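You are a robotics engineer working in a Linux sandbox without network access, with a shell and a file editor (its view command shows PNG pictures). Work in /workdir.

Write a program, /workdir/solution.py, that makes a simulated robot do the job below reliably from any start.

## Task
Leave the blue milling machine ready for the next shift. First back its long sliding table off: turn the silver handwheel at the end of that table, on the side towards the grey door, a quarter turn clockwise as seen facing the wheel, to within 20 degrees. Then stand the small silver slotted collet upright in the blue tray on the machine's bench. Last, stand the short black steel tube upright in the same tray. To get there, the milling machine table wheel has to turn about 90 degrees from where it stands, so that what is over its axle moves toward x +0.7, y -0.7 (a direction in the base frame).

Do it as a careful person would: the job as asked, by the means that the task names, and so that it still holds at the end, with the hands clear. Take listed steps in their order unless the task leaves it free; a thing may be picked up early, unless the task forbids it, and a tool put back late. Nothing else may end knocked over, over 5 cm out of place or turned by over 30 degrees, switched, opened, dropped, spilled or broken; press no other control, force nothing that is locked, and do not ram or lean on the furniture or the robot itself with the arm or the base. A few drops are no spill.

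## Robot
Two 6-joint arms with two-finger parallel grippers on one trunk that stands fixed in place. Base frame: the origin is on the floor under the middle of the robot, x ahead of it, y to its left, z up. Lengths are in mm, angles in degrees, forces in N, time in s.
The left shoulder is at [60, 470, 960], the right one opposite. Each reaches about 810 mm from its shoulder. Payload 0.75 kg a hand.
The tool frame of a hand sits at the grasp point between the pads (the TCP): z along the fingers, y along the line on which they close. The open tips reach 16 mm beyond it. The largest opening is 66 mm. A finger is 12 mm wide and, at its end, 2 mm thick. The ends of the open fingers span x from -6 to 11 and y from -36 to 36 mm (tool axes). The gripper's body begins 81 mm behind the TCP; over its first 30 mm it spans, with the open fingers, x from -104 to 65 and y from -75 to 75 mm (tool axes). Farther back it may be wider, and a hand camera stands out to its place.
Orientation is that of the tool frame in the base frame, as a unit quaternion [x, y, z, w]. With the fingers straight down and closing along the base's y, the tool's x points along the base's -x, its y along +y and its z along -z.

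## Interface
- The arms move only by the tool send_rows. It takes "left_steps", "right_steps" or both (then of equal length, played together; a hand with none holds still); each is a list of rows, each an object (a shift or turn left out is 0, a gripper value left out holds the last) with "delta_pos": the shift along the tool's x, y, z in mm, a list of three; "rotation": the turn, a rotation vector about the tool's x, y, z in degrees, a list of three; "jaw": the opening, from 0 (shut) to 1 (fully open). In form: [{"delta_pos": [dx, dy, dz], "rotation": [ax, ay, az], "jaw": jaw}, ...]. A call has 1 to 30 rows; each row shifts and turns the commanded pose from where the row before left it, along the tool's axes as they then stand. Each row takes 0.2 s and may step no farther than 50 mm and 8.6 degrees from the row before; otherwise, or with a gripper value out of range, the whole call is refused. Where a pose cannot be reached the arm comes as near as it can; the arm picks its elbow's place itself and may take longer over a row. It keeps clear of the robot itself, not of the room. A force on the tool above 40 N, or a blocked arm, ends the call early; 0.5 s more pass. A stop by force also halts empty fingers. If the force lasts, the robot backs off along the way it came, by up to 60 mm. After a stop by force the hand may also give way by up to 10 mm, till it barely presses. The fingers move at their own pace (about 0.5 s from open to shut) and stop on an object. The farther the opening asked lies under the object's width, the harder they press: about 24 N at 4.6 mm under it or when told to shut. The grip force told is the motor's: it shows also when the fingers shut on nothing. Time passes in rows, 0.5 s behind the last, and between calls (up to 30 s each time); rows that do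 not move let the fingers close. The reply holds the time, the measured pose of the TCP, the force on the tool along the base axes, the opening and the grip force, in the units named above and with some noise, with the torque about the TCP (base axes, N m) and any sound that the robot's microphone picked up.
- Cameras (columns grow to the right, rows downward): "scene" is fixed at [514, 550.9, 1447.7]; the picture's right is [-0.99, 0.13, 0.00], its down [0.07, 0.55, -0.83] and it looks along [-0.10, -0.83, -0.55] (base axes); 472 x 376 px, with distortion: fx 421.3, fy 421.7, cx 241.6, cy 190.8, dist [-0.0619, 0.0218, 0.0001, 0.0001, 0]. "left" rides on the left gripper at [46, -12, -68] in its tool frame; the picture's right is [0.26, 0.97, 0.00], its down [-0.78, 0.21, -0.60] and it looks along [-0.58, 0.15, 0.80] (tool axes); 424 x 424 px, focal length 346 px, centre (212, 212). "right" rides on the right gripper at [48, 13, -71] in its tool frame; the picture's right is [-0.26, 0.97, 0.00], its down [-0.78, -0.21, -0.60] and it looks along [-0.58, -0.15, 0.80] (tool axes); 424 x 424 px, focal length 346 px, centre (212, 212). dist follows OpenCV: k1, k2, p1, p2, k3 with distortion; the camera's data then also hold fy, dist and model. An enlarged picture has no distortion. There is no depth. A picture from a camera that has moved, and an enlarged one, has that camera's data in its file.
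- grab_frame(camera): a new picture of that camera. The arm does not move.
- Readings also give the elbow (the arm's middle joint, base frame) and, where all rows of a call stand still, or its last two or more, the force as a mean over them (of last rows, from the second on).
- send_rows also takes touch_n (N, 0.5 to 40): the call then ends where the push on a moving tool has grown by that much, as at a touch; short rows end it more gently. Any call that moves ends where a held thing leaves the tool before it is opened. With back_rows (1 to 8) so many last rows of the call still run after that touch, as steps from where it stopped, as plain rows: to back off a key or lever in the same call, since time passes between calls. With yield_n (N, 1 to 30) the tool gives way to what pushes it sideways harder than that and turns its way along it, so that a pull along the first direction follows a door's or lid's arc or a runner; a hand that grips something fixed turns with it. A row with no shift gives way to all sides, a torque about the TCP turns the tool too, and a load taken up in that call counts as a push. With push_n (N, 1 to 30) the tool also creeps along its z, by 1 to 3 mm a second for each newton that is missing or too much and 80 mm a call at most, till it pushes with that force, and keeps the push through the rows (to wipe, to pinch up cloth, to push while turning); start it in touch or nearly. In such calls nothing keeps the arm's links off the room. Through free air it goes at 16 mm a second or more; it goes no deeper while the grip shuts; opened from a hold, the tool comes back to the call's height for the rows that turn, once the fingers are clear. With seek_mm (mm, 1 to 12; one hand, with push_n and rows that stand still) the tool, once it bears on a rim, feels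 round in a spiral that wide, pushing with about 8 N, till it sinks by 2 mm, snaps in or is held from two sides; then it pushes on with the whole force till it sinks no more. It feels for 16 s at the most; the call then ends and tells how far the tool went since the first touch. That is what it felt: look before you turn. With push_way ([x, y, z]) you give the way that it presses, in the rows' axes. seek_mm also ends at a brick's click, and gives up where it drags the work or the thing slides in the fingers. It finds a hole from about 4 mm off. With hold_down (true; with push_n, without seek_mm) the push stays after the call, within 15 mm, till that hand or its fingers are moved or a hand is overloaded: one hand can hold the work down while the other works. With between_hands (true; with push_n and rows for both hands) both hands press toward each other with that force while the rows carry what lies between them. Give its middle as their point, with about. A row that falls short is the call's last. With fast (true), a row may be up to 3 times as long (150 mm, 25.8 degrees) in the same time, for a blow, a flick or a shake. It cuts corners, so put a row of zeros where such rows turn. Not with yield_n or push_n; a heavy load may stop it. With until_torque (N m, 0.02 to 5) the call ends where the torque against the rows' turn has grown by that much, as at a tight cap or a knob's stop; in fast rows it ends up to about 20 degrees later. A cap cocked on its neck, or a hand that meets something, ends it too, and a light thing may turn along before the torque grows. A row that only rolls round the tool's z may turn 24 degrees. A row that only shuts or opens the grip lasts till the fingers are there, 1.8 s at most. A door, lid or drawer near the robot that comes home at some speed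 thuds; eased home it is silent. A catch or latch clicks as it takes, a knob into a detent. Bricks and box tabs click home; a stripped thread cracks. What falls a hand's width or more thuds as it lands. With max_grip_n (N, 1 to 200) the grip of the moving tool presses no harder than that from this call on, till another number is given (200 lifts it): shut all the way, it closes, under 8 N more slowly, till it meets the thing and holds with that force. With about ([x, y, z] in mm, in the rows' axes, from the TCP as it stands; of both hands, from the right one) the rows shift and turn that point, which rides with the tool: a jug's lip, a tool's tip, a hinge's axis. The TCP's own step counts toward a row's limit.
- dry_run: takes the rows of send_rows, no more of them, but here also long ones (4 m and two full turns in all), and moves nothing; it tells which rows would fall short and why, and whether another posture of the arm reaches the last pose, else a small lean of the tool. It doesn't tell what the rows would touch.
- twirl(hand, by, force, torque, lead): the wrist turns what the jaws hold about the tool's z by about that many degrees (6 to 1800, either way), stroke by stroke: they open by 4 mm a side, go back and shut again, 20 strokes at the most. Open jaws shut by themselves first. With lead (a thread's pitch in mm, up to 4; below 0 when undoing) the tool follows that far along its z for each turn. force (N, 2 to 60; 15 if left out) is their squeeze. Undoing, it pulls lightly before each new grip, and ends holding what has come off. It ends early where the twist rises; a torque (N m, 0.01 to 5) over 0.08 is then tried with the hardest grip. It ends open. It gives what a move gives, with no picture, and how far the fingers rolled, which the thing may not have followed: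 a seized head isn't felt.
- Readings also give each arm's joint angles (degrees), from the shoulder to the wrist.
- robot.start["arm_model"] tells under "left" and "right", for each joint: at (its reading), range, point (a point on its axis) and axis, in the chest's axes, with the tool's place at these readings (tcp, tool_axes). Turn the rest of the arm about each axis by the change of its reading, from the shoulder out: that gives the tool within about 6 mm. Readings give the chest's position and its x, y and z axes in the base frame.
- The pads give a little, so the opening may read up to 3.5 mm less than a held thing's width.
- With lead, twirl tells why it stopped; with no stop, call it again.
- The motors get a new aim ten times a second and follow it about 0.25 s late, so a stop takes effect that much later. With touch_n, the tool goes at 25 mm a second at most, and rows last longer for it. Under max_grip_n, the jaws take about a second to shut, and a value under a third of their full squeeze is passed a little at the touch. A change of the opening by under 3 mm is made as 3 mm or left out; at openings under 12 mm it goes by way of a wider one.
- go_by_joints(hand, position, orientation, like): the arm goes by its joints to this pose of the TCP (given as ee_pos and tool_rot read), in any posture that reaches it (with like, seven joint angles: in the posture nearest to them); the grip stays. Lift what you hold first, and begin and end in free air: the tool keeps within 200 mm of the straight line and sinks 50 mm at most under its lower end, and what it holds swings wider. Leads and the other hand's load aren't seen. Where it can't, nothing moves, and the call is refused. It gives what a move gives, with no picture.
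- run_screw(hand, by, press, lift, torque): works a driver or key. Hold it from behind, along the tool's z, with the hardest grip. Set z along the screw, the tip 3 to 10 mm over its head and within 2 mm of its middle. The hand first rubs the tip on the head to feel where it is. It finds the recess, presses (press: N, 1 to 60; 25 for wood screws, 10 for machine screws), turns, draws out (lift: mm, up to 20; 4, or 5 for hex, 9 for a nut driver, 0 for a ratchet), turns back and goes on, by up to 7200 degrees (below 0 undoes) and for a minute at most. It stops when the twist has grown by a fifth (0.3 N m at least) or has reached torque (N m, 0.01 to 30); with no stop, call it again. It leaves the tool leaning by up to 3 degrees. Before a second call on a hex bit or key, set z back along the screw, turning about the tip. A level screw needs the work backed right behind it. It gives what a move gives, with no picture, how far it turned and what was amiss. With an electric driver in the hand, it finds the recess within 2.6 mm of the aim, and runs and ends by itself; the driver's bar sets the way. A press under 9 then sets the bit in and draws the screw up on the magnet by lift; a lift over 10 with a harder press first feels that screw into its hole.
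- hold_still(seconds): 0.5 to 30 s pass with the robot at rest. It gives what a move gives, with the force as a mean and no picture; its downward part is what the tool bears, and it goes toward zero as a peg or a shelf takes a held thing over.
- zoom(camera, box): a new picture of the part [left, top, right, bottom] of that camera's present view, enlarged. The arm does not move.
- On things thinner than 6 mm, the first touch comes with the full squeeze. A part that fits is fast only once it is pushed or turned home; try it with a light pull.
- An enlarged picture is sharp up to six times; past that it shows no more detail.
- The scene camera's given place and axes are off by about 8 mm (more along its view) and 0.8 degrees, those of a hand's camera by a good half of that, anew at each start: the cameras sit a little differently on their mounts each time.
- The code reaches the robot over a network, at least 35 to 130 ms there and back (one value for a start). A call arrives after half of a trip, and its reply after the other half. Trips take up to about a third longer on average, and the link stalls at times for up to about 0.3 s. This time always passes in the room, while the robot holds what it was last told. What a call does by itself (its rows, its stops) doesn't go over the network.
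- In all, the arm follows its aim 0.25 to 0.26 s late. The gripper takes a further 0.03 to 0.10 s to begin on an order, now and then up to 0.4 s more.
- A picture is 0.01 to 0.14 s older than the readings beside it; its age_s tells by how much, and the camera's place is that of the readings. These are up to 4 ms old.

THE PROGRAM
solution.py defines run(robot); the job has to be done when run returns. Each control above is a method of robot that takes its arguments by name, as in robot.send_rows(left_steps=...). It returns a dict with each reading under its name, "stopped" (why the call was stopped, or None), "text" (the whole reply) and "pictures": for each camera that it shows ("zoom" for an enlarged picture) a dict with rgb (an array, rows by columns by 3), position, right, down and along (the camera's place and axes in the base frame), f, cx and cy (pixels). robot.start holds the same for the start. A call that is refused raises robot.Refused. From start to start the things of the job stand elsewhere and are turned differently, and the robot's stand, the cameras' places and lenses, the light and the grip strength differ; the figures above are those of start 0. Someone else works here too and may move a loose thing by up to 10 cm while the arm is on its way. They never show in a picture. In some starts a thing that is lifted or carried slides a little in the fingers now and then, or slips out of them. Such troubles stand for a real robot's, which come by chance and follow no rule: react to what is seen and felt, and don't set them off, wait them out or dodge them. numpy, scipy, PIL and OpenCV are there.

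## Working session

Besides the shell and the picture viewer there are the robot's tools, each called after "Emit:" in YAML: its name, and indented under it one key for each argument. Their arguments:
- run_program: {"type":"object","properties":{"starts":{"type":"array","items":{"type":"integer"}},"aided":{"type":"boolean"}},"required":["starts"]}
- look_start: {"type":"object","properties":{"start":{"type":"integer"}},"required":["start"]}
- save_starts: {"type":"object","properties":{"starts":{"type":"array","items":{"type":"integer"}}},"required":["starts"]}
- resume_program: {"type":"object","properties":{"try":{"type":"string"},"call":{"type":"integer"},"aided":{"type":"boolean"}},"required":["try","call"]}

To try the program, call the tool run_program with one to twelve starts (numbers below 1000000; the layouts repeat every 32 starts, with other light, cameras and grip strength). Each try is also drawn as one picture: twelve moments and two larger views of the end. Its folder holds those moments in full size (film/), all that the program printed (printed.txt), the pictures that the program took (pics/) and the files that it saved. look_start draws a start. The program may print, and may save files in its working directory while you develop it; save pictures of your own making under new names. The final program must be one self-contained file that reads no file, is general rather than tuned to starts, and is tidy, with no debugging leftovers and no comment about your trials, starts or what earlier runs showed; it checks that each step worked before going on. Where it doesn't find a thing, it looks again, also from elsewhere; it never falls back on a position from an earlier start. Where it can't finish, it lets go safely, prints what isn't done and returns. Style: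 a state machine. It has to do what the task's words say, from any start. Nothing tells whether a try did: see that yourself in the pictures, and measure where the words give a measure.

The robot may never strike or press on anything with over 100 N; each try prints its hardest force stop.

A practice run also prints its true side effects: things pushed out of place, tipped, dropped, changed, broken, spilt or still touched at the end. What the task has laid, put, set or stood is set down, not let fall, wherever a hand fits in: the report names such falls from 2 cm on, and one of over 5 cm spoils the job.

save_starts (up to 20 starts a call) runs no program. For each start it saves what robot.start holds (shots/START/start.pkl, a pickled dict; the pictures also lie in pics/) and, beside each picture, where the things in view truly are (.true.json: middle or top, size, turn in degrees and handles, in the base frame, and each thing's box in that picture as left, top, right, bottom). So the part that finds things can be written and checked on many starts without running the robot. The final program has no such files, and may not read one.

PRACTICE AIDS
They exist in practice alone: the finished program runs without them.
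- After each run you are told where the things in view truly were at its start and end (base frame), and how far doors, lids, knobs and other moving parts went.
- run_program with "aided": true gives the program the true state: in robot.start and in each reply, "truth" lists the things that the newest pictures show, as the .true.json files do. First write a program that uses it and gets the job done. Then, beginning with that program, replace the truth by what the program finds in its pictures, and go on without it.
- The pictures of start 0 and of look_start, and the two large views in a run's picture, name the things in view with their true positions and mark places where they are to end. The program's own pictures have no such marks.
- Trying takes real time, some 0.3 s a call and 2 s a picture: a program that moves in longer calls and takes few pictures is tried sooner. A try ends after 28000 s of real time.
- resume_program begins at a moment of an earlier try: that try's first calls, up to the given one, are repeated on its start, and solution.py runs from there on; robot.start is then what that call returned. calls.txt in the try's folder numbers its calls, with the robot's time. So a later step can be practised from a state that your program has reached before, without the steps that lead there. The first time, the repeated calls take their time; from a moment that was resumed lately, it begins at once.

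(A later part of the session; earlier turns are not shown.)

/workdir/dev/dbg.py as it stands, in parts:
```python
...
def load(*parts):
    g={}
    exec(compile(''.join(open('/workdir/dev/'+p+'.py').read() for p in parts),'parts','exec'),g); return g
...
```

```bash
cd /workdir/dev; cat p5_arm.py p6_room.py
```

```text
# ---------------------------------------------------------------- the arms

FULL_OPENING = 66.0
PAD = np.array([2.5, 0.0, 4.0])         # where a thing's axis should cross between the pads, in the tool's frame


class Setback(Exception):
    """A step did not work; the state machine decides how to go on."""


def aim(azimuth, pitch, roll=0.0):
    """Tool axes: fingers straight down at pitch 0, level toward the azimuth at pitch 90."""
    return turn([0, 0, azimuth]) @ turn([0, 180 - pitch, 0]) @ turn([0, 0, roll])


def tool_at(point, axes):
    return pose(point - axes @ PAD, axes)


def backed(tool, distance):
    return nudged(tool, -tool[:3, 2] * distance)


def hand_balls(side, opening):
    """The hand as balls (x, y, z, radius) in the tool's frame."""
    camera_y = 14 if side == "right" else -14
    balls = [(54, camera_y, -80, 15), (38, camera_y, -88, 12), (-82, 7, -121, 25), (-82, -7, -121, 25),
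             (-48, 0, -125, 16), (-18, 0, -90, 22), (18, 0, -90, 22), (0, 0, -122, 33), (0, 0, -160, 37),
             (0, 0, -200, 38)] + [(0, y, -82, 21) for y in (-60, -35, 35, 60)]
    for back, k, edge in itertools.product((2, 12, 25, 40, 57, 72), (1, -1), (1, -1)):
        radius = max(0.8 + 0.165 * back, 2.5)
        half_width = 5 + 0.3 * min(back, 62) - 0.7 * radius
        balls.append((3 - 0.06 * back + edge * half_width, k * (opening / 2 + 0.8 + 0.25 * back), 15 - back, radius))
    return np.array(balls, float)


class Arm:
    """One arm. Poses given to it and read from it are true ones: the readings corrected by what was seen."""

    def __init__(self, robot, side):
        start = robot.start
        self.robot, self.side = robot, side
        joints = np.array(start["arm_model"][side]["point"])
        self.shoulder = joints[1] + start["chest position"]
        self.upper, self.fore = np.linalg.norm(joints[3] - joints[1]), np.linalg.norm(joints[5] - joints[3])
        self.hand = np.linalg.norm(start["arm_model"][side]["tcp"] - joints[5])
        self.take_readings(start)
        self.command = self.reading
        self.given_mount = inverse(self.reading) @ given_camera(start["pictures"][side])
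        self.mount, self.mount_score = self.given_mount, 0.0
        self.error, self.error_known = np.eye(4), False

    def take_readings(self, reply):
        axes = Rotation.from_quat(reply[self.side + "_tool_rot"]).as_matrix()
        self.reading = pose(reply[self.side + "_ee_pos"], axes)
        self.opening = reply[self.side + "_opening"]

    @property
    def tool(self):
        return self.reading @ self.error

    def azimuth(self, point):
        return heading(point - self.shoulder)

    def posture(self, tools):
        """Elbows, wrists and a measure of strain (infinite out of reach) for an array of tool poses."""
        tools = tools @ inverse(self.error)
        pointing = tools[:, :3, 2]
        wrists = tools[:, :3, 3] - self.hand * pointing
        span = wrists - self.shoulder
        length = np.linalg.norm(span, axis=1)
        outward = unit(span * [1, 1, 0])
        sideways = np.cross(UP, outward)
        cosine = (self.upper ** 2 + length ** 2 - self.fore ** 2) / (2 * self.upper * length)
        rise = np.arcsin(span[:, 2] / length) + np.arccos(np.clip(cosine, -1, 1))
        elbows = self.shoulder + self.upper * (np.cos(rise)[:, None] * outward + np.sin(rise)[:, None] * UP)
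        forearm = unit(wrists - elbows)
        below = np.cross(sideways, forearm)
        side, down = (pointing * sideways).sum(1), (pointing * below).sum(1)
        twist = np.arctan2(side * np.sign(down), np.abs(down) + 0.04)
        bend = np.degrees(np.arccos(np.clip((pointing * forearm).sum(1), -1, 1))) * np.sign(down)
        hinge = np.cos(twist)[:, None] * sideways - np.sin(twist)[:, None] * below
        roll = np.degrees(np.arctan2((tools[:, :3, 0] * hinge).sum(1), (tools[:, :3, 1] * hinge).sum(1)))
        slack = self.upper + self.fore - length
        strain = np.maximum(1 - slack / 70, 0) ** 2 * 2 + twist ** 2 + (roll / 150) ** 4
        strain += np.maximum(1 - np.hypot(span[:, 0], span[:, 1]) / 230, 0) * 3
        possible = (slack > 7) & (np.hypot(span[:, 0], span[:, 1]) > 110) & (np.abs(twist) < np.radians(78)) \
            & (bend > -95) & (bend < 118) & (np.abs(roll) < 168) & (rise > np.radians(13)) & (outward[:, 0] > -0.3)
        return elbows, wrists, np.where(possible, strain, np.inf)

    def balls(self, tools, opening):
        """Centres and radii of balls that cover the hand and the links, and the strain, for each tool pose."""
        elbows, wrists, strain = self.posture(tools)
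        hand = hand_balls(self.side, opening)
        links = [elbows + (wrists - elbows) * k / 6 for k in range(6)]
        links += [self.shoulder + (elbows - self.shoulder) * k / 4 for k in range(4)]
        centres = np.concatenate([carried(tools, hand[:, :3]), np.stack(links, axis=1)], axis=1)
        return centres, np.r_[hand[:, 3], np.full(len(links), 38.0)], strain

    def between(self, start, end, spacing=20.0, degrees=5.0):
        """Tool poses from one pose to another, swinging about the shoulder."""
        a, b = (tool[:3, 3] - self.shoulder for tool in (start, end))
        swing = (heading(b) - heading(a) + 180) % 360 - 180
        back = turn([0, 0, -swing])
        twist = turn_of(back @ end[:3, :3] @ start[:3, :3].T)
        count = int(max(np.linalg.norm(b - a) / spacing, (np.linalg.norm(twist) + abs(swing)) / degrees)) + 1
        share = np.arange(1, count + 1)[:, None] / count
        swung = turn(share * UP * swing)
        tools = np.tile(np.eye(4), (count, 1, 1))
        tools[:, :3, :3] = swung @ turn(share * twist) @ start[:3, :3]
        tools[:, :3, 3] = self.shoulder + (swung @ (a + share * (back @ b - a))[..., None])[..., 0]
        return tools

    def send(self, rows, **options):
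        reply = self.robot.send_rows(**{self.side + "_steps": rows}, **options)
        self.take_readings(reply)
        return reply

    def follow(self, commands, **options):
        """Plays commanded poses, a row each. Gives the reason why it was stopped early, or None."""
        commands = list(commands) + [commands[-1]]
        for first in range(0, len(commands), 30):
            rows = []
            for command in commands[first:first + 30]:
                step = inverse(self.command) @ command
                rows.append({"delta_pos": step[:3, 3].tolist(), "rotation": turn_of(step[:3, :3]).tolist()})
                self.command = command
            reply = self.send(rows, **options)
            if reply["stopped"]:
                self.command = self.reading
                return reply["stopped"]
        return None

    def travel(self, waypoints, spacing=20.0):
        """Goes through the waypoints. Rising joints lag the most, so rising legs aim a little higher."""
        commands, last = [], self.command
        for before, waypoint in zip([self.tool] + waypoints, waypoints):
            rise = np.clip(waypoint[2, 3] - before[2, 3], 0, 30)
            target = nudged(waypoint @ inverse(self.error), UP * rise * 0.4)
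            commands += list(self.between(last, target, spacing))
            last = target
        return self.follow(commands)

    def creep(self, tool, spacing=8.0, **options):
        """A short exact move, which keeps the present lead of the command over the tool."""
        target = tool @ inverse(self.error)
        lead = self.command[:3, 3] - self.reading[:3, 3]
        axes = self.command[:3, :3] @ self.reading[:3, :3].T @ target[:3, :3]
        return self.follow(self.between(self.command, pose(target[:3, 3] + lead, axes), spacing, 3.0), **options)

    def set_jaws(self, opening, **options):
        rows = [{"jaw": float(np.clip(opening / FULL_OPENING, 0, 1))}] + [{"delta_pos": [0, 0, 0]}] * 2
        return self.send(rows, **options)

    def picture(self, box=None):
        if box is None:
            return self.robot.grab_frame(camera=self.side)["pictures"][self.side]
        return self.robot.zoom(camera=self.side, box=box)["pictures"]["zoom"]

    def view(self, picture):
        """The picture as a view from where the camera truly is."""
        self.reading = given_camera(picture) @ inverse(self.given_mount)
        return View(picture, self.tool @ self.mount, [(self.tool, fingers(self.opening, 1.5))], self.tool[:3, 3])

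    def adopt(self, camera):
        """Learns the hand's error from where its camera was found to be."""
        self.error = inverse(self.reading) @ camera @ inverse(self.mount)

    def calibrate_mount(self, picture):
        """Finds how the camera sits on the hand from where it sees the fingertips."""
        view, model = View(picture, self.given_mount), finger_edges(self.opening)
        guesses = [pose(self.given_mount[:3, 2] * depth) for depth in np.arange(-12, 12.1, 0.5)]
        (_, shift), guess = max(((view.scan(model, guess, 50), guess) for guess in guesses), key=lambda s: s[0][0])
        guess = nudged(guess, self.given_mount[:3, :2] @ shift / pixels_per_mm(view, UP * 10))
        fit = view.fit(model, guess, (3, 3, 3, 0.5, 0.5, 0.5), reaches=(8, 6, 4, 3, 2, 2))
        if fit.score > self.mount_score:
            self.mount, self.mount_score = inverse(fit.pose) @ self.given_mount, fit.score


def carried(tools, points):
    return np.einsum("nij,kj->nki", tools[:, :3, :3], points) + tools[:, None, :3, 3]


# ---------------------------------------------------------------- what is where, and the ways through it

STAND = np.array([(-200, -610, 0), (180, 610, 835)], float)
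BENCH = np.array([(-518, -46, 0), (200, 950, BENCH_Z)], float)
MILL_BOXES = np.array([(s.corners.min(0), s.corners.max(0)) for s in MILL_SOLIDS] + [
    ((-25, 0, 1025), (25, 50, 1075)),           # the wheel's shaft
    ((-105, 130, 1079), (40, 230, 1160)),       # the tool clamped on the table
    ((-172, 185, 1110), (-90, 215, 1125)),      # its rod
    ((-125, 260, 945), (130, 560, 1170)),       # the saddle and the vice
    ((-275, 280, 1300), (100, 520, 1700)),      # the head
], float)
MARGIN = 25.0


def to_boxes(points, boxes):
    beyond = np.maximum(boxes[:, 0] - points[..., None, :], points[..., None, :] - boxes[:, 1])
    return (np.linalg.norm(np.maximum(beyond, 0), axis=-1) + np.minimum(beyond.max(-1), 0)).min(-1)


def to_line(points, corners):
    steps, offsets = np.diff(corners, axis=0), points[..., None, :] - corners[:-1]
    share = np.clip((offsets * steps).sum(-1) / (steps ** 2).sum(-1), 0, 1)
    return np.linalg.norm(offsets - share[..., None] * steps, axis=-1).min(-1)


def to_cylinder(points, radius, low, high):
    across = np.hypot(points[..., 0], points[..., 1]) - radius
    along = np.maximum(low - points[..., 2], points[..., 2] - high)
    return np.hypot(np.maximum(across, 0), np.maximum(along, 0)) + np.minimum(np.maximum(across, along), 0)


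def to_tray_walls(points):
    beyond = np.abs(points[..., :2]) - (TRAY_HALF - 11)
    across = np.linalg.norm(np.maximum(beyond, 0), axis=-1) + np.minimum(beyond.max(-1), 0) - 11
    across = np.abs(across + TRAY_WALL / 2) - TRAY_WALL / 2
    above = points[..., 2] - TRAY_HEIGHT
    return np.where(above > 0, np.hypot(np.maximum(across, 0), above), across)


Load = namedtuple("Load", "thing grip")     # grip: the thing's frame in the tool's frame


class Room:
    """The present belief about the mill, the crank, the tray and the loose things."""

    def __init__(self, arms):
        self.arms = arms
        self.mill = self.crank = self.tray = None
        self.things = {}

    def distance(self, points, leave_out=()):
        """From the points to everything except the bench top and the robot."""
        on_mill = place(inverse(self.mill), points)
        result = np.minimum(to_boxes(on_mill, MILL_BOXES), to_line(on_mill, CABLE) - CABLE_RADIUS)
        if "crank" not in leave_out:
            if self.crank is None:
                frame, radius = HUB, CRANK_ARM + CRANK_RADIUS
            else:
                frame, radius = crank_frame(self.crank), CRANK_RADIUS
            result = np.minimum(result, to_cylinder(place(inverse(frame), on_mill), radius, 0, CRANK_END))
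        if self.tray is not None:
            result = np.minimum(result, to_tray_walls(place(inverse(self.tray), points)))
        for thing, frame in self.things.items():
            if thing not in leave_out:
                local = place(inverse(frame), points)
                result = np.minimum(result, to_cylinder(local, thing.radius, -thing.height / 2, thing.height / 2))
        return result

    def judge(self, arm, tools, opening, load=None, leave_out=(), with_others=True):
        """The clearance and the strain of each tool pose. Fingertips may come closer to the bench than the rest."""
        tools = np.array(tools).reshape(-1, 4, 4)
        clearance = np.full(len(tools), -np.inf)
        centres, radii, strain = arm.balls(tools, opening)
        centres, tools = centres[np.isfinite(strain)], tools[np.isfinite(strain)]
        if load:
            leave_out = tuple(leave_out) + (load.thing,)
        gaps = np.minimum(self.distance(centres, leave_out), to_boxes(centres, STAND[None]))
        gaps = np.minimum(gaps, to_boxes(place(inverse(self.mill), centres), BENCH[None]) + 8 * (radii < 4))
        for other in self.arms:
            if other is not arm and with_others:
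                others, sizes, _ = other.balls(other.tool[None], other.opening)
                apart = np.linalg.norm(centres[:, :, None] - others[0, sizes > 12], axis=-1) - sizes[sizes > 12]
                gaps = np.minimum(gaps, apart.min(-1) - 15)
        gaps = (gaps - radii).min(1, initial=np.inf)
        if load:
            reach = load.thing.height / 2 - load.thing.radius * 0.6
            core = carried(tools, place(load.grip, np.linspace(-reach, reach, 4)[:, None] * UP))
            gaps = np.minimum(gaps, self.distance(core, leave_out).min(1, initial=np.inf) - load.thing.radius)
        clearance[np.isfinite(strain)] = gaps
        return clearance, strain

    def cost(self, arm, tools, opening, load=None, leave_out=(), least=3.0):
        """How awkward each tool pose is: infinite where it cannot be taken."""
        clearance, strain = self.judge(arm, tools, opening, load, leave_out, with_others=False)
        return np.where(clearance > least, strain + 6 * np.exp(-(np.maximum(clearance, 0) - 3) / 7), np.inf)

    def route(self, arm, goal, load=None):
        """Waypoints of the shortest way to the goal that keeps clear, or None."""
        start = arm.tool
        ends = self.judge(arm, [start, goal], arm.opening, load)[0]
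        outward = unit(((start + goal)[:3, 3] / 2 - arm.shoulder) * [1, 1, 0])
        neutral = [pose(arm.shoulder + outward * reach + UP * 130, aim(heading(outward), 20)) for reach in (300, 420)]
        stops = [start, goal] + neutral
        for tool, back, lift, pull in itertools.product((start, goal), (0, 60), (0, 50, 130), (0, 100, 220)):
            if back or lift or pull:
                inward = unit((arm.shoulder - tool[:3, 3]) * [1, 1, 0])
                stops.append(nudged(backed(tool, back), UP * lift + inward * pull))
        places = np.array(stops)[:, :3, 3]
        lengths = np.linalg.norm(places[:, None] - places, axis=-1)

        @functools.cache
        def spare(i, j):
            tools = arm.between(stops[i], stops[j], 15, 6)
            clearance = self.judge(arm, tools, arm.opening, load)[0]
            from_ends = np.linalg.norm(tools[:, None, :3, 3] - places[:2], axis=-1)
            if not np.isfinite(ends[0]):
                clearance[(from_ends[:, 0] < 40) & ~np.isfinite(clearance)] = MARGIN
            wanted = np.minimum((np.maximum(ends, -10) - 2 + 0.2 * from_ends).min(1), MARGIN)
            return (clearance - wanted).min()

        usable = [k for k in range(2, len(stops)) if self.judge(arm, stops[k], arm.opening, load)[0][0] > 5]
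        ways = [(0, 1)] + [(0, k, 1) for k in usable] + [(0, i, j, 1) for i, j in itertools.permutations(usable, 2)]
        ways.sort(key=lambda way: sum(lengths[leg] + 15 for leg in zip(way, way[1:])))
        for allowed in (0, -8):
            for way in ways:
                legs = sorted(zip(way, way[1:]), key=lambda leg: min(leg) > 1)
                if all(spare(*leg) >= allowed for leg in legs):
                    return [stops[k] for k in way[1:]]
        return None
```

```bash
cd /workdir/dev; cat e2.py dbg.py; cat bundle.py t5.py
```

```text
import pickle
LOG=[]
def run(robot):
    np.set_printoptions(suppress=True,precision=1,linewidth=200)
    T={t['name']:t for t in robot.start['truth']}
    w=T['milling machine table wheel']
    R,L=Arm(robot,'right'),Arm(robot,'left'); room=Room([R,L])
    room.mill=pose((*w['pivot'][:2],0),turn([0,0,heading(w['axis'])-90])); M=room.mill
    tr=T['out tray']; room.tray=pose((*tr['top'][:2],850),turn([0,0,tr['yaw']]))
    room.things={COLLET:pose(T['collet']['centre']),TUBE:pose(T['steel spacer']['centre'])}
    send=Arm.send
    def s2(self,rows,**k):
        r=send(self,rows,**k); now=[t.get('now') for t in r['truth'] if 'wheel' in t['name']]
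        print('  t',r['time'],len(rows),'lead',self.command[:3,3]-self.reading[:3,3],'F',r[self.side+'_ft_force'],'j',np.round(r[self.side+'_joint angles']),self.opening,r[self.side+'_grasp_force'],r['stopped'],now); return r
    Arm.send=s2
    def go(a,g,load=None):
        w=room.route(a,g,load); print('route',None if w is None else len(w),room.judge(a,g,a.opening,load)); a.travel(w)
    def pic(tag,box=None):
        p=R.picture(box); LOG.append((tag,p,R.reading,R.opening,R.given_mount)); return p
    go(L,pose((200,330,1100),aim(-45,0)))
    go(R,pose((340,-520,1100),aim(-10,-10))); R.calibrate_mount(pic('mount')); print('mount',R.mount_score,(R.mount-R.given_mount)[:3,3])
    room.crank=-124.6
    hold=lambda ang: place(M@crank_frame(ang),(0,0,55))
    az=R.azimuth(hold(-150)); axes=aim(az,88,-90); print('x',axes[:,0],az)
    if axes[:,0]@M[:3,1]>0: axes=aim(az,88,90)
    look=nudged(backed(tool_at(place(M@HUB,(-20,0,90)),axes),90)); go(R,look)
    v=R.view(pic('wheel')); best=None
    for a in itertools.product((-4,0,4),repeat=3):
        v.camera=nudged(R.tool,spin=a)@R.mount; sc,sh=v.scan(mill_edges,M,25,0.05); f=v.fit(mill_edges,M,[0]*6,(5,5,5,3,3,3),sh,(10,8,6,4,3,2,2))
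        if best is None or f.score>best.score: best=f
    R.adopt(best.camera); print('wheel fit',best.score,R.error[:3,3],turn_of(R.error[:3,:3]))
    g=tool_at(hold(room.crank),axes); R.travel([backed(g,50)]); pic('wheel'); R.creep(backed(g,25)); R.creep(g); print('miss',(R.tool-g)[:3,3]); pic('wheel')
    R.set_jaws(0,max_grip_n=8)
    for k in range(1,5):
        t=tool_at(hold(-124.6-22.5*k),axes); R.creep(t); print('miss',(R.tool-t)[:3,3])
    R.creep(t); print('miss',(R.tool-t)[:3,3]); pic('wheel')
    R.set_jaws(66,max_grip_n=200); R.creep(backed(R.tool,50)); room.crank-=90; go(R,look); pic('wheel')
    for th in (COLLET,TUBE):
        c=room.things[th][:3,3]; h=c+UP*(th.height/2-(10 if th is COLLET else 18)); g=tool_at(h,aim(R.azimuth(h),35))
        go(R,backed(g,150)); pic(th.name); go(R,backed(g,75)); pic(th.name); pic(th.name,[112,12,312,212])
        R.creep(backed(g,35)); print('miss',(R.tool-backed(g,35))[:3,3]); pic(th.name); R.creep(g); print('miss',(R.tool-g)[:3,3]); pic(th.name)
        R.set_jaws(0); pic(th.name+'held'); R.travel([nudged(R.tool,UP*60)]); pic(th.name+'held')
        R.creep(nudged(g,UP*15)); print('miss',(R.tool-g)[:3,3]); R.creep(nudged(g,UP*-8),spacing=3,touch_n=4); print('miss',(R.tool-g)[:3,3]); r=R.send([{'delta_pos':[0,0,0]}]*3); print(r['text']) if th is TUBE else 0
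        R.set_jaws(2*th.radius+16); R.travel([backed(R.tool,70)]); R.set_jaws(66); pic(th.name)
    pickle.dump(LOG,open('log.pkl','wb'))
import sys,pickle,json,glob,os
import numpy as np, cv2
np.set_printoptions(suppress=True,linewidth=200,precision=2)
def load(*parts):
    g={}
    exec(compile(''.join(open('/workdir/dev/'+p+'.py').read() for p in parts),'parts','exec'),g); return g
def draw(view,items,scale=2,gamma=.75,crop=None):
    im=cv2.resize(((view.rgb/255.)**gamma*255).astype(np.uint8),None,fx=scale,fy=scale,interpolation=cv2.INTER_CUBIC)
    col=[(255,60,60),(255,255,0),(0,255,255),(0,255,0)]
    for model,frame,cam in items:
        _,px,n,k,_=view.project(model,frame,cam if cam is not None else view.camera)
        for p,kk in zip(px,k): cv2.circle(im,tuple(np.round(((p+.5)*scale-.5)*8).astype(int).tolist()),8,col[kk],-1,cv2.LINE_AA,3)
    return im
def label(im,t): cv2.putText(im,t,(3,13),0,.45,(255,255,0),1,cv2.LINE_AA); return im
def tile(ims,cols,path='/workdir/view/t.png'):
    h=max(i.shape[0] for i in ims);w=max(i.shape[1] for i in ims); M=np.zeros((h*((len(ims)+cols-1)//cols),w*cols,3),np.uint8)
    for k,i in enumerate(ims): M[h*(k//cols):h*(k//cols)+i.shape[0],w*(k%cols):w*(k%cols)+i.shape[1]]=i
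    cv2.imwrite(path,M[...,::-1])
def truth(s):
    T={}
    for ss in (s%32,s%32+32):
      for c in ['scene','left','right']:
        f=f'/workdir/shots/{ss}/pics/000_{c}.true.json'
        if os.path.exists(f):
            for t in json.load(open(f))['things']: T.setdefault(t['name'],t)
    return T
def true_poses(s):
    from scipy.spatial.transform import Rotation as R
    T=truth(s); w=T['milling machine table wheel']
    def P(at,yaw):
        M=np.eye(4);M[:3,:3]=R.from_euler('z',yaw,degrees=True).as_matrix();M[:3,3]=at;return M
    o=dict(mill=P([w['pivot'][0],w['pivot'][1],0],np.degrees(np.arctan2(w['axis'][1],w['axis'][0]))-90))
    tr=T['out tray']; o['tray']=P([tr['top'][0],tr['top'][1],tr['top'][2]-4],tr['yaw'])
    o['collet']=P(T['collet']['centre'],T['collet']['yaw']); o['tube']=P(T['steel spacer']['centre'],0)
    return o
from dbg import *
def bundle(G,build,theta,sd,jobs,rounds=(6,4,3,2,2,2),verbose=True):
    """jobs: dicts view, frame, thing_sd, cam_sd, arg ; build(theta,arg)->model"""
    place,inverse,nudged=G['place'],G['inverse'],G['nudged']
    names=list(theta); t0=np.array([theta[n] for n in names],float); t=t0.copy(); s=np.array([sd.get(n,sd['*']) for n in names])
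    for j in jobs: j['state']=np.zeros(12); j['sd']=np.r_[j['thing_sd'],j['cam_sd']].astype(float)
    for reach in rounds:
        cache={}
        def mod(k,arg):
            key=(k,str(arg))
            if key not in cache:
                tt=t.copy()
                if k>=0: tt[k]+=.2
                cache[key]=build(dict(zip(names,tt)),arg)
            return cache[key]
        H=np.diag(1/s**2); g=-(t-t0)/s**2; sc=[]
        for j in jobs:
            v=j['view']; c=j['state']*j['sd']; fr=nudged(j['frame'],c[:3],c[3:6]); cam=nudged(v.camera,c[6:9],c[9:])
            P,px,n,k,_=v.project(mod(-1,j['arg']),fr,cam); gaps,q=v.nearest_edges(px,n,k,reach)
            loc=place(inverse(cam),P); pull=np.c_[n,-(n*loc[:,:2]).sum(1)/loc[:,2]]*v.f/loc[:,2:]@cam[:3,:3].T
            A=np.c_[pull,np.radians(np.cross(P-fr[:3,3],pull)),-pull,-np.radians(np.cross(P-cam[:3,3],pull))]*j['sd']
            B=np.zeros((len(P),len(t)))
            for i in range(len(t)):
                P2,px2,n2,k2,_=v.project(mod(i,j['arg']),fr,cam)
                d=np.linalg.norm(P[:,None]-P2[None],axis=2)+50*(1-n@n2.T)+100*(k[:,None]!=k2[None]); m=d.argmin(1)
                b=((px2[m]-px)*n2[m]).sum(1); lim=.35*v.f/loc[:,2]; B[:,i]=np.where(np.abs(b)<lim,b,0)/.2
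            tol=max(reach/3,.7); w=q/(1+(gaps/tol)**2/(2 if reach<4 else 6))**2/tol**2*min(1,40/len(P))
            Haa=np.linalg.inv(A.T@(A*w[:,None])+np.eye(12)); Hab=A.T@(B*w[:,None]); ga=A.T@(gaps*w)-j['state']
            H+=B.T@(B*w[:,None])-Hab.T@Haa@Hab; g+=B.T@(gaps*w)-Hab.T@Haa@ga; j['tmp']=(Haa,Hab,ga); j['now']=(fr,cam); sc.append((q*(np.abs(gaps)<1.5)).mean()); j['score']=sc[-1]
        dt=np.linalg.solve(H,g); t+=dt
        for j in jobs: Haa,Hab,ga=j['tmp']; j['state']+=Haa@(ga-Hab@dt)
        if verbose: print(reach,'score %.3f'%np.mean(sc))
    e=np.sqrt(np.diag(np.linalg.inv(H))); print('; '.join('%s %.1f(%.1f)'%(n,a,b) for n,a,b in zip(names,t,e)))
    return dict(zip(names,t))
import os; os.environ['OMP_NUM_THREADS']=os.environ['OPENBLAS_NUM_THREADS']='1'
from dbg import *
import time
globals().update(load('p1_geom','p2_vision','p3_models','p4_find')); cv2.setNumThreads(1)
def one(s):
    st=pickle.load(open(f'../shots/{s}/start.pkl','rb')); T=true_poses(s); t0=time.time()
    v=View(st['pictures']['scene']); f=find_mill(v,[np.array([60,k*470,960.]) for k in(1,-1)]); d=inverse(T['mill'])@f.pose
    out='%d mill %.2f %.2f %s %.1f t%.1f'%(s,f.score,f.share,d[:2,3].round(),turn_of(d[:3,:3])[2],time.time()-t0)
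    v.camera=f.camera; v.screens=[(f.pose,MILL_SOLIDS)]; t0=time.time(); I=inverse(f.pose); J=inverse(T['mill'])
    g=find_tray(v,f.pose); a,b=I@g.pose,J@T['tray']; out+=' | tray %.2f %s %.1f t%.1f'%(g.score,(a-b)[:2,3].round(),(heading(a[:,0])-heading(b[:,0])+90)%180-90,time.time()-t0)
    for th in (COLLET,TUBE):
        g=find_standing(v,th,place(f.pose,bench_spots(60)),40); out+=' | %s %.2f %s'%(th.name,g.score,(I@g.pose-J@T[th.name])[:2,3].round())
    return out
if __name__=='__main__':
    import multiprocessing as mp
    with mp.get_context('fork').Pool(2) as p:
        for o in p.imap(one,range(40)): print(o,flush=True)
```

View /workdir/runs/008_start9/film.png

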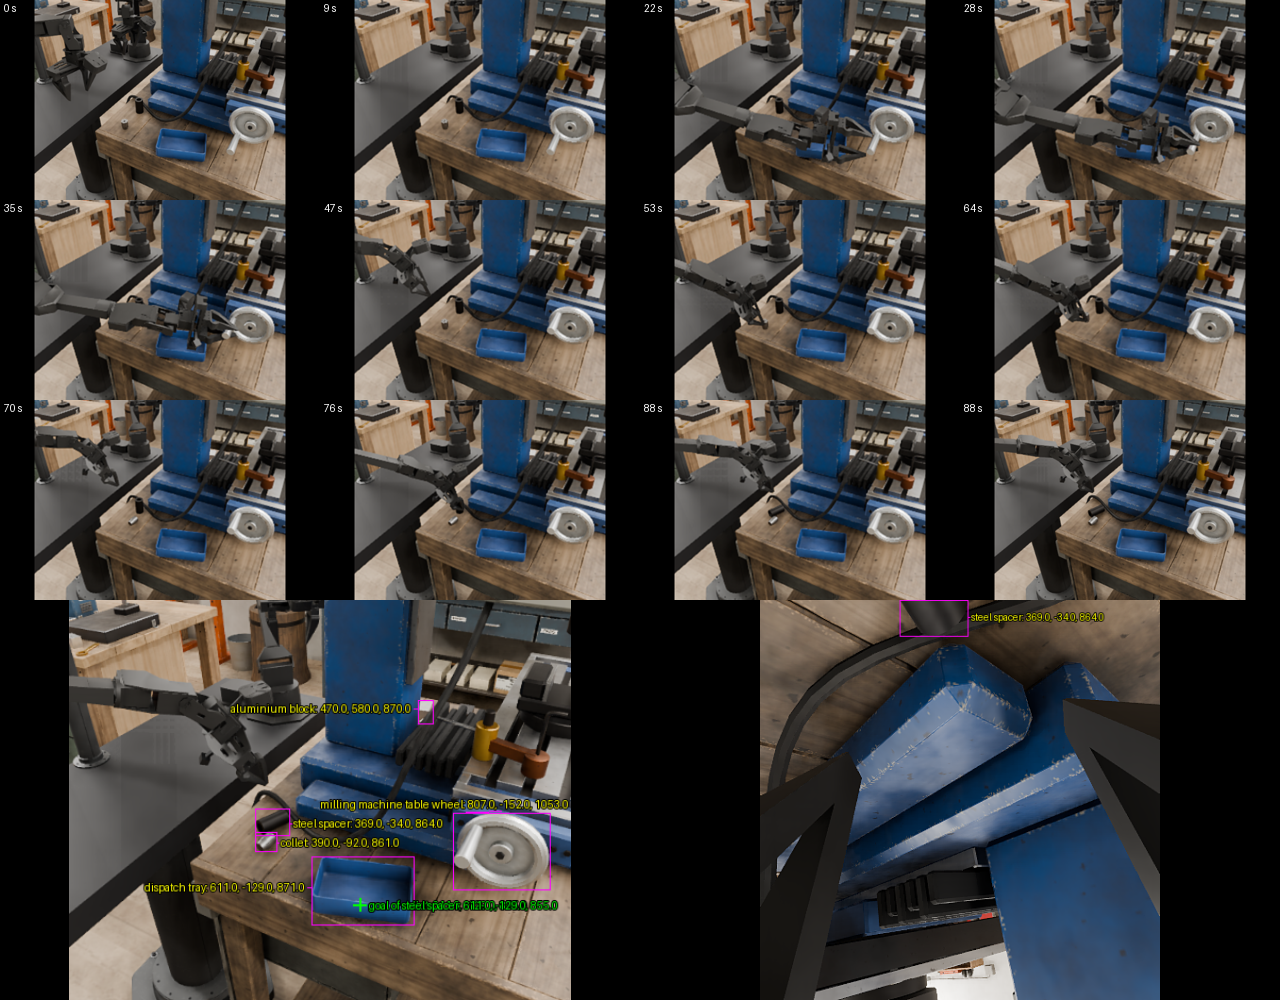

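```bash
cd /workdir; ls runs/008_start9 runs/008_start9/pics; cat runs/008_start9/calls.txt | cut -c1-150 | head -80; cat tools/tile.py
```

```text
runs/008_start9:
calls.txt
film
film.png
log.pkl
pics
printed.txt
solution.py

runs/008_start9/pics:
000_left.json
000_left.png
000_right.json
000_right.png
000_scene.json
000_scene.png
004_right.json
004_right.png
008_right.json
008_right.png
010_right.json
010_right.png
014_right.json
014_right.png
023_right.json
023_right.png
028_right.json
028_right.png
032_right.json
032_right.png
034_right.json
034_right.png
035_zoom.json
035_zoom.png
038_right.json
038_right.png
040_right.json
040_right.png
042_right.json
042_right.png
045_right.json
045_right.png
053_right.json
053_right.png
056_right.json
056_right.png
058_right.json
058_right.png
059_zoom.json
059_zoom.png
061_right.json
061_right.png
064_right.json
064_right.png
066_right.json
066_right.png
068_right.json
068_right.png
077_right.json
077_right.png
1 5.0 s send_rows
2 9.4 s send_rows
3 9.4 s grab_frame
4 16.2 s send_rows
5 17.0 s send_rows
6 17.1 s grab_frame
7 20.0 s send_rows
8 20.0 s grab_frame
9 21.9 s send_rows
10 23.3 s send_rows
11 23.3 s grab_frame
12 27.9 s send_rows
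13 29.2 s send_rows
14 30.8 s send_rows
15 32.6 s send_rows
16 34.7 s send_rows
17 36.1 s send_rows
18 36.1 s grab_frame
19 37.7 s send_rows
20 39.8 s send_rows
21 40.8 s send_rows
22 40.8 s grab_frame
23 47.4 s send_rows
24 48.2 s send_rows
25 48.2 s grab_frame
26 49.8 s send_rows
27 49.9 s grab_frame
28 49.9 s zoom
29 52.6 s send_rows
30 52.7 s grab_frame
31 54.5 s send_rows
32 54.5 s grab_frame
33 56.0 s send_rows
34 56.1 s grab_frame
35 58.2 s send_rows
36 58.3 s grab_frame
37 61.2 s send_rows
38 62.6 s send_rows
39 63.8 s send_rows
40 65.1 s send_rows
41 66.9 s send_rows
42 68.2 s send_rows
43 68.3 s grab_frame
44 70.1 s send_rows
45 70.1 s grab_frame
46 71.9 s send_rows
47 71.9 s grab_frame
48 72.0 s zoom
49 73.9 s send_rows
50 74.0 s grab_frame
51 75.7 s send_rows
52 75.7 s grab_frame
53 77.1 s send_rows
54 77.1 s grab_frame
55 78.7 s send_rows
56 78.7 s grab_frame
57 80.5 s send_rows
58 82.0 s send_rows
59 83.2 s send_rows
60 84.5 s send_rows
61 86.3 s send_rows
62 87.6 s send_rows
63 87.7 s grab_frame
import sys
from PIL import Image, ImageDraw
out,cols=sys.argv[1],int(sys.argv[2]); fs=sys.argv[3:]
ims=[Image.open(f).convert('RGB') for f in fs]
w=max(i.width for i in ims);h=max(i.height for i in ims)
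M=Image.new('RGB',(w*cols,h*((len(ims)+cols-1)//cols)))
for k,(i,f) in enumerate(zip(ims,fs)):
    ImageDraw.Draw(i).text((3,3),'/'.join(f.split('/')[-3::2])[:-4],fill=(255,255,0)); M.paste(i,(w*(k%cols),h*(k//cols)))
M.save(out)
```

```bash
cd /workdir; P=runs/008_start9/pics; python3 tools/tile.py view/t.png 4 $P/004_right.png $P/008_right.png $P/010_right.png $P/014_right.png $P/023_right.png $P/028_right.png $P/032_right.png $P/034_right.png $P/035_zoom.png $P/038_right.png $P/040_right.png $P/042_right.png; python3 tools/tile.py view/u.png 4 $P/045_right.png $P/053_right.png $P/056_right.png $P/058_right.png $P/059_zoom.png $P/061_right.png $P/064_right.png $P/066_right.png $P/068_right.png $P/077_right.png; python3 -c "
import json
for t in json.load(open('shots/9/pics/000_scene.true.json'))['things']: print(t)"
```

```text
{'name': 'milling machine table wheel', 'centre': [807.0, -152.0, 1046.0], 'handles': [[784.0, -198.0, 1012.0]], 'moves': 'turns', 'axis': [0.0, 1.0, 0.0], 'pivot': [810.0, -150.0, 1050.0], 'now': -0.0, 'shut_open': [-7200.0, 7200.0], 'box': [361, 200, 452, 292]}
{'name': 'collet', 'centre': [379.0, -128.0, 867.0], 'size': [24.0, 24.0, 34.0], 'yaw': 77.0, 'tilt': 0, 'foot_top_z': [850.0, 884.0], 'box': [163, 223, 176, 244]}
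{'name': 'out tray', 'top': [611.0, -129.0, 855.0], 'size': [154.0, 94.0], 'yaw': 18.0}
{'name': 'steel spacer', 'centre': [373.0, -17.0, 880.0], 'size': [32.0, 28.0, 60.0], 'yaw': 88.0, 'tilt': 0, 'foot_top_z': [850.0, 910.0], 'box': [189, 182, 206, 214]}
{'name': 'dispatch tray', 'centre': [611.0, -129.0, 871.0], 'size': [160.0, 100.0, 40.0], 'yaw': 18.0, 'tilt': 1, 'foot_top_z': [850.0, 892.0], 'box': [228, 241, 324, 305]}
```

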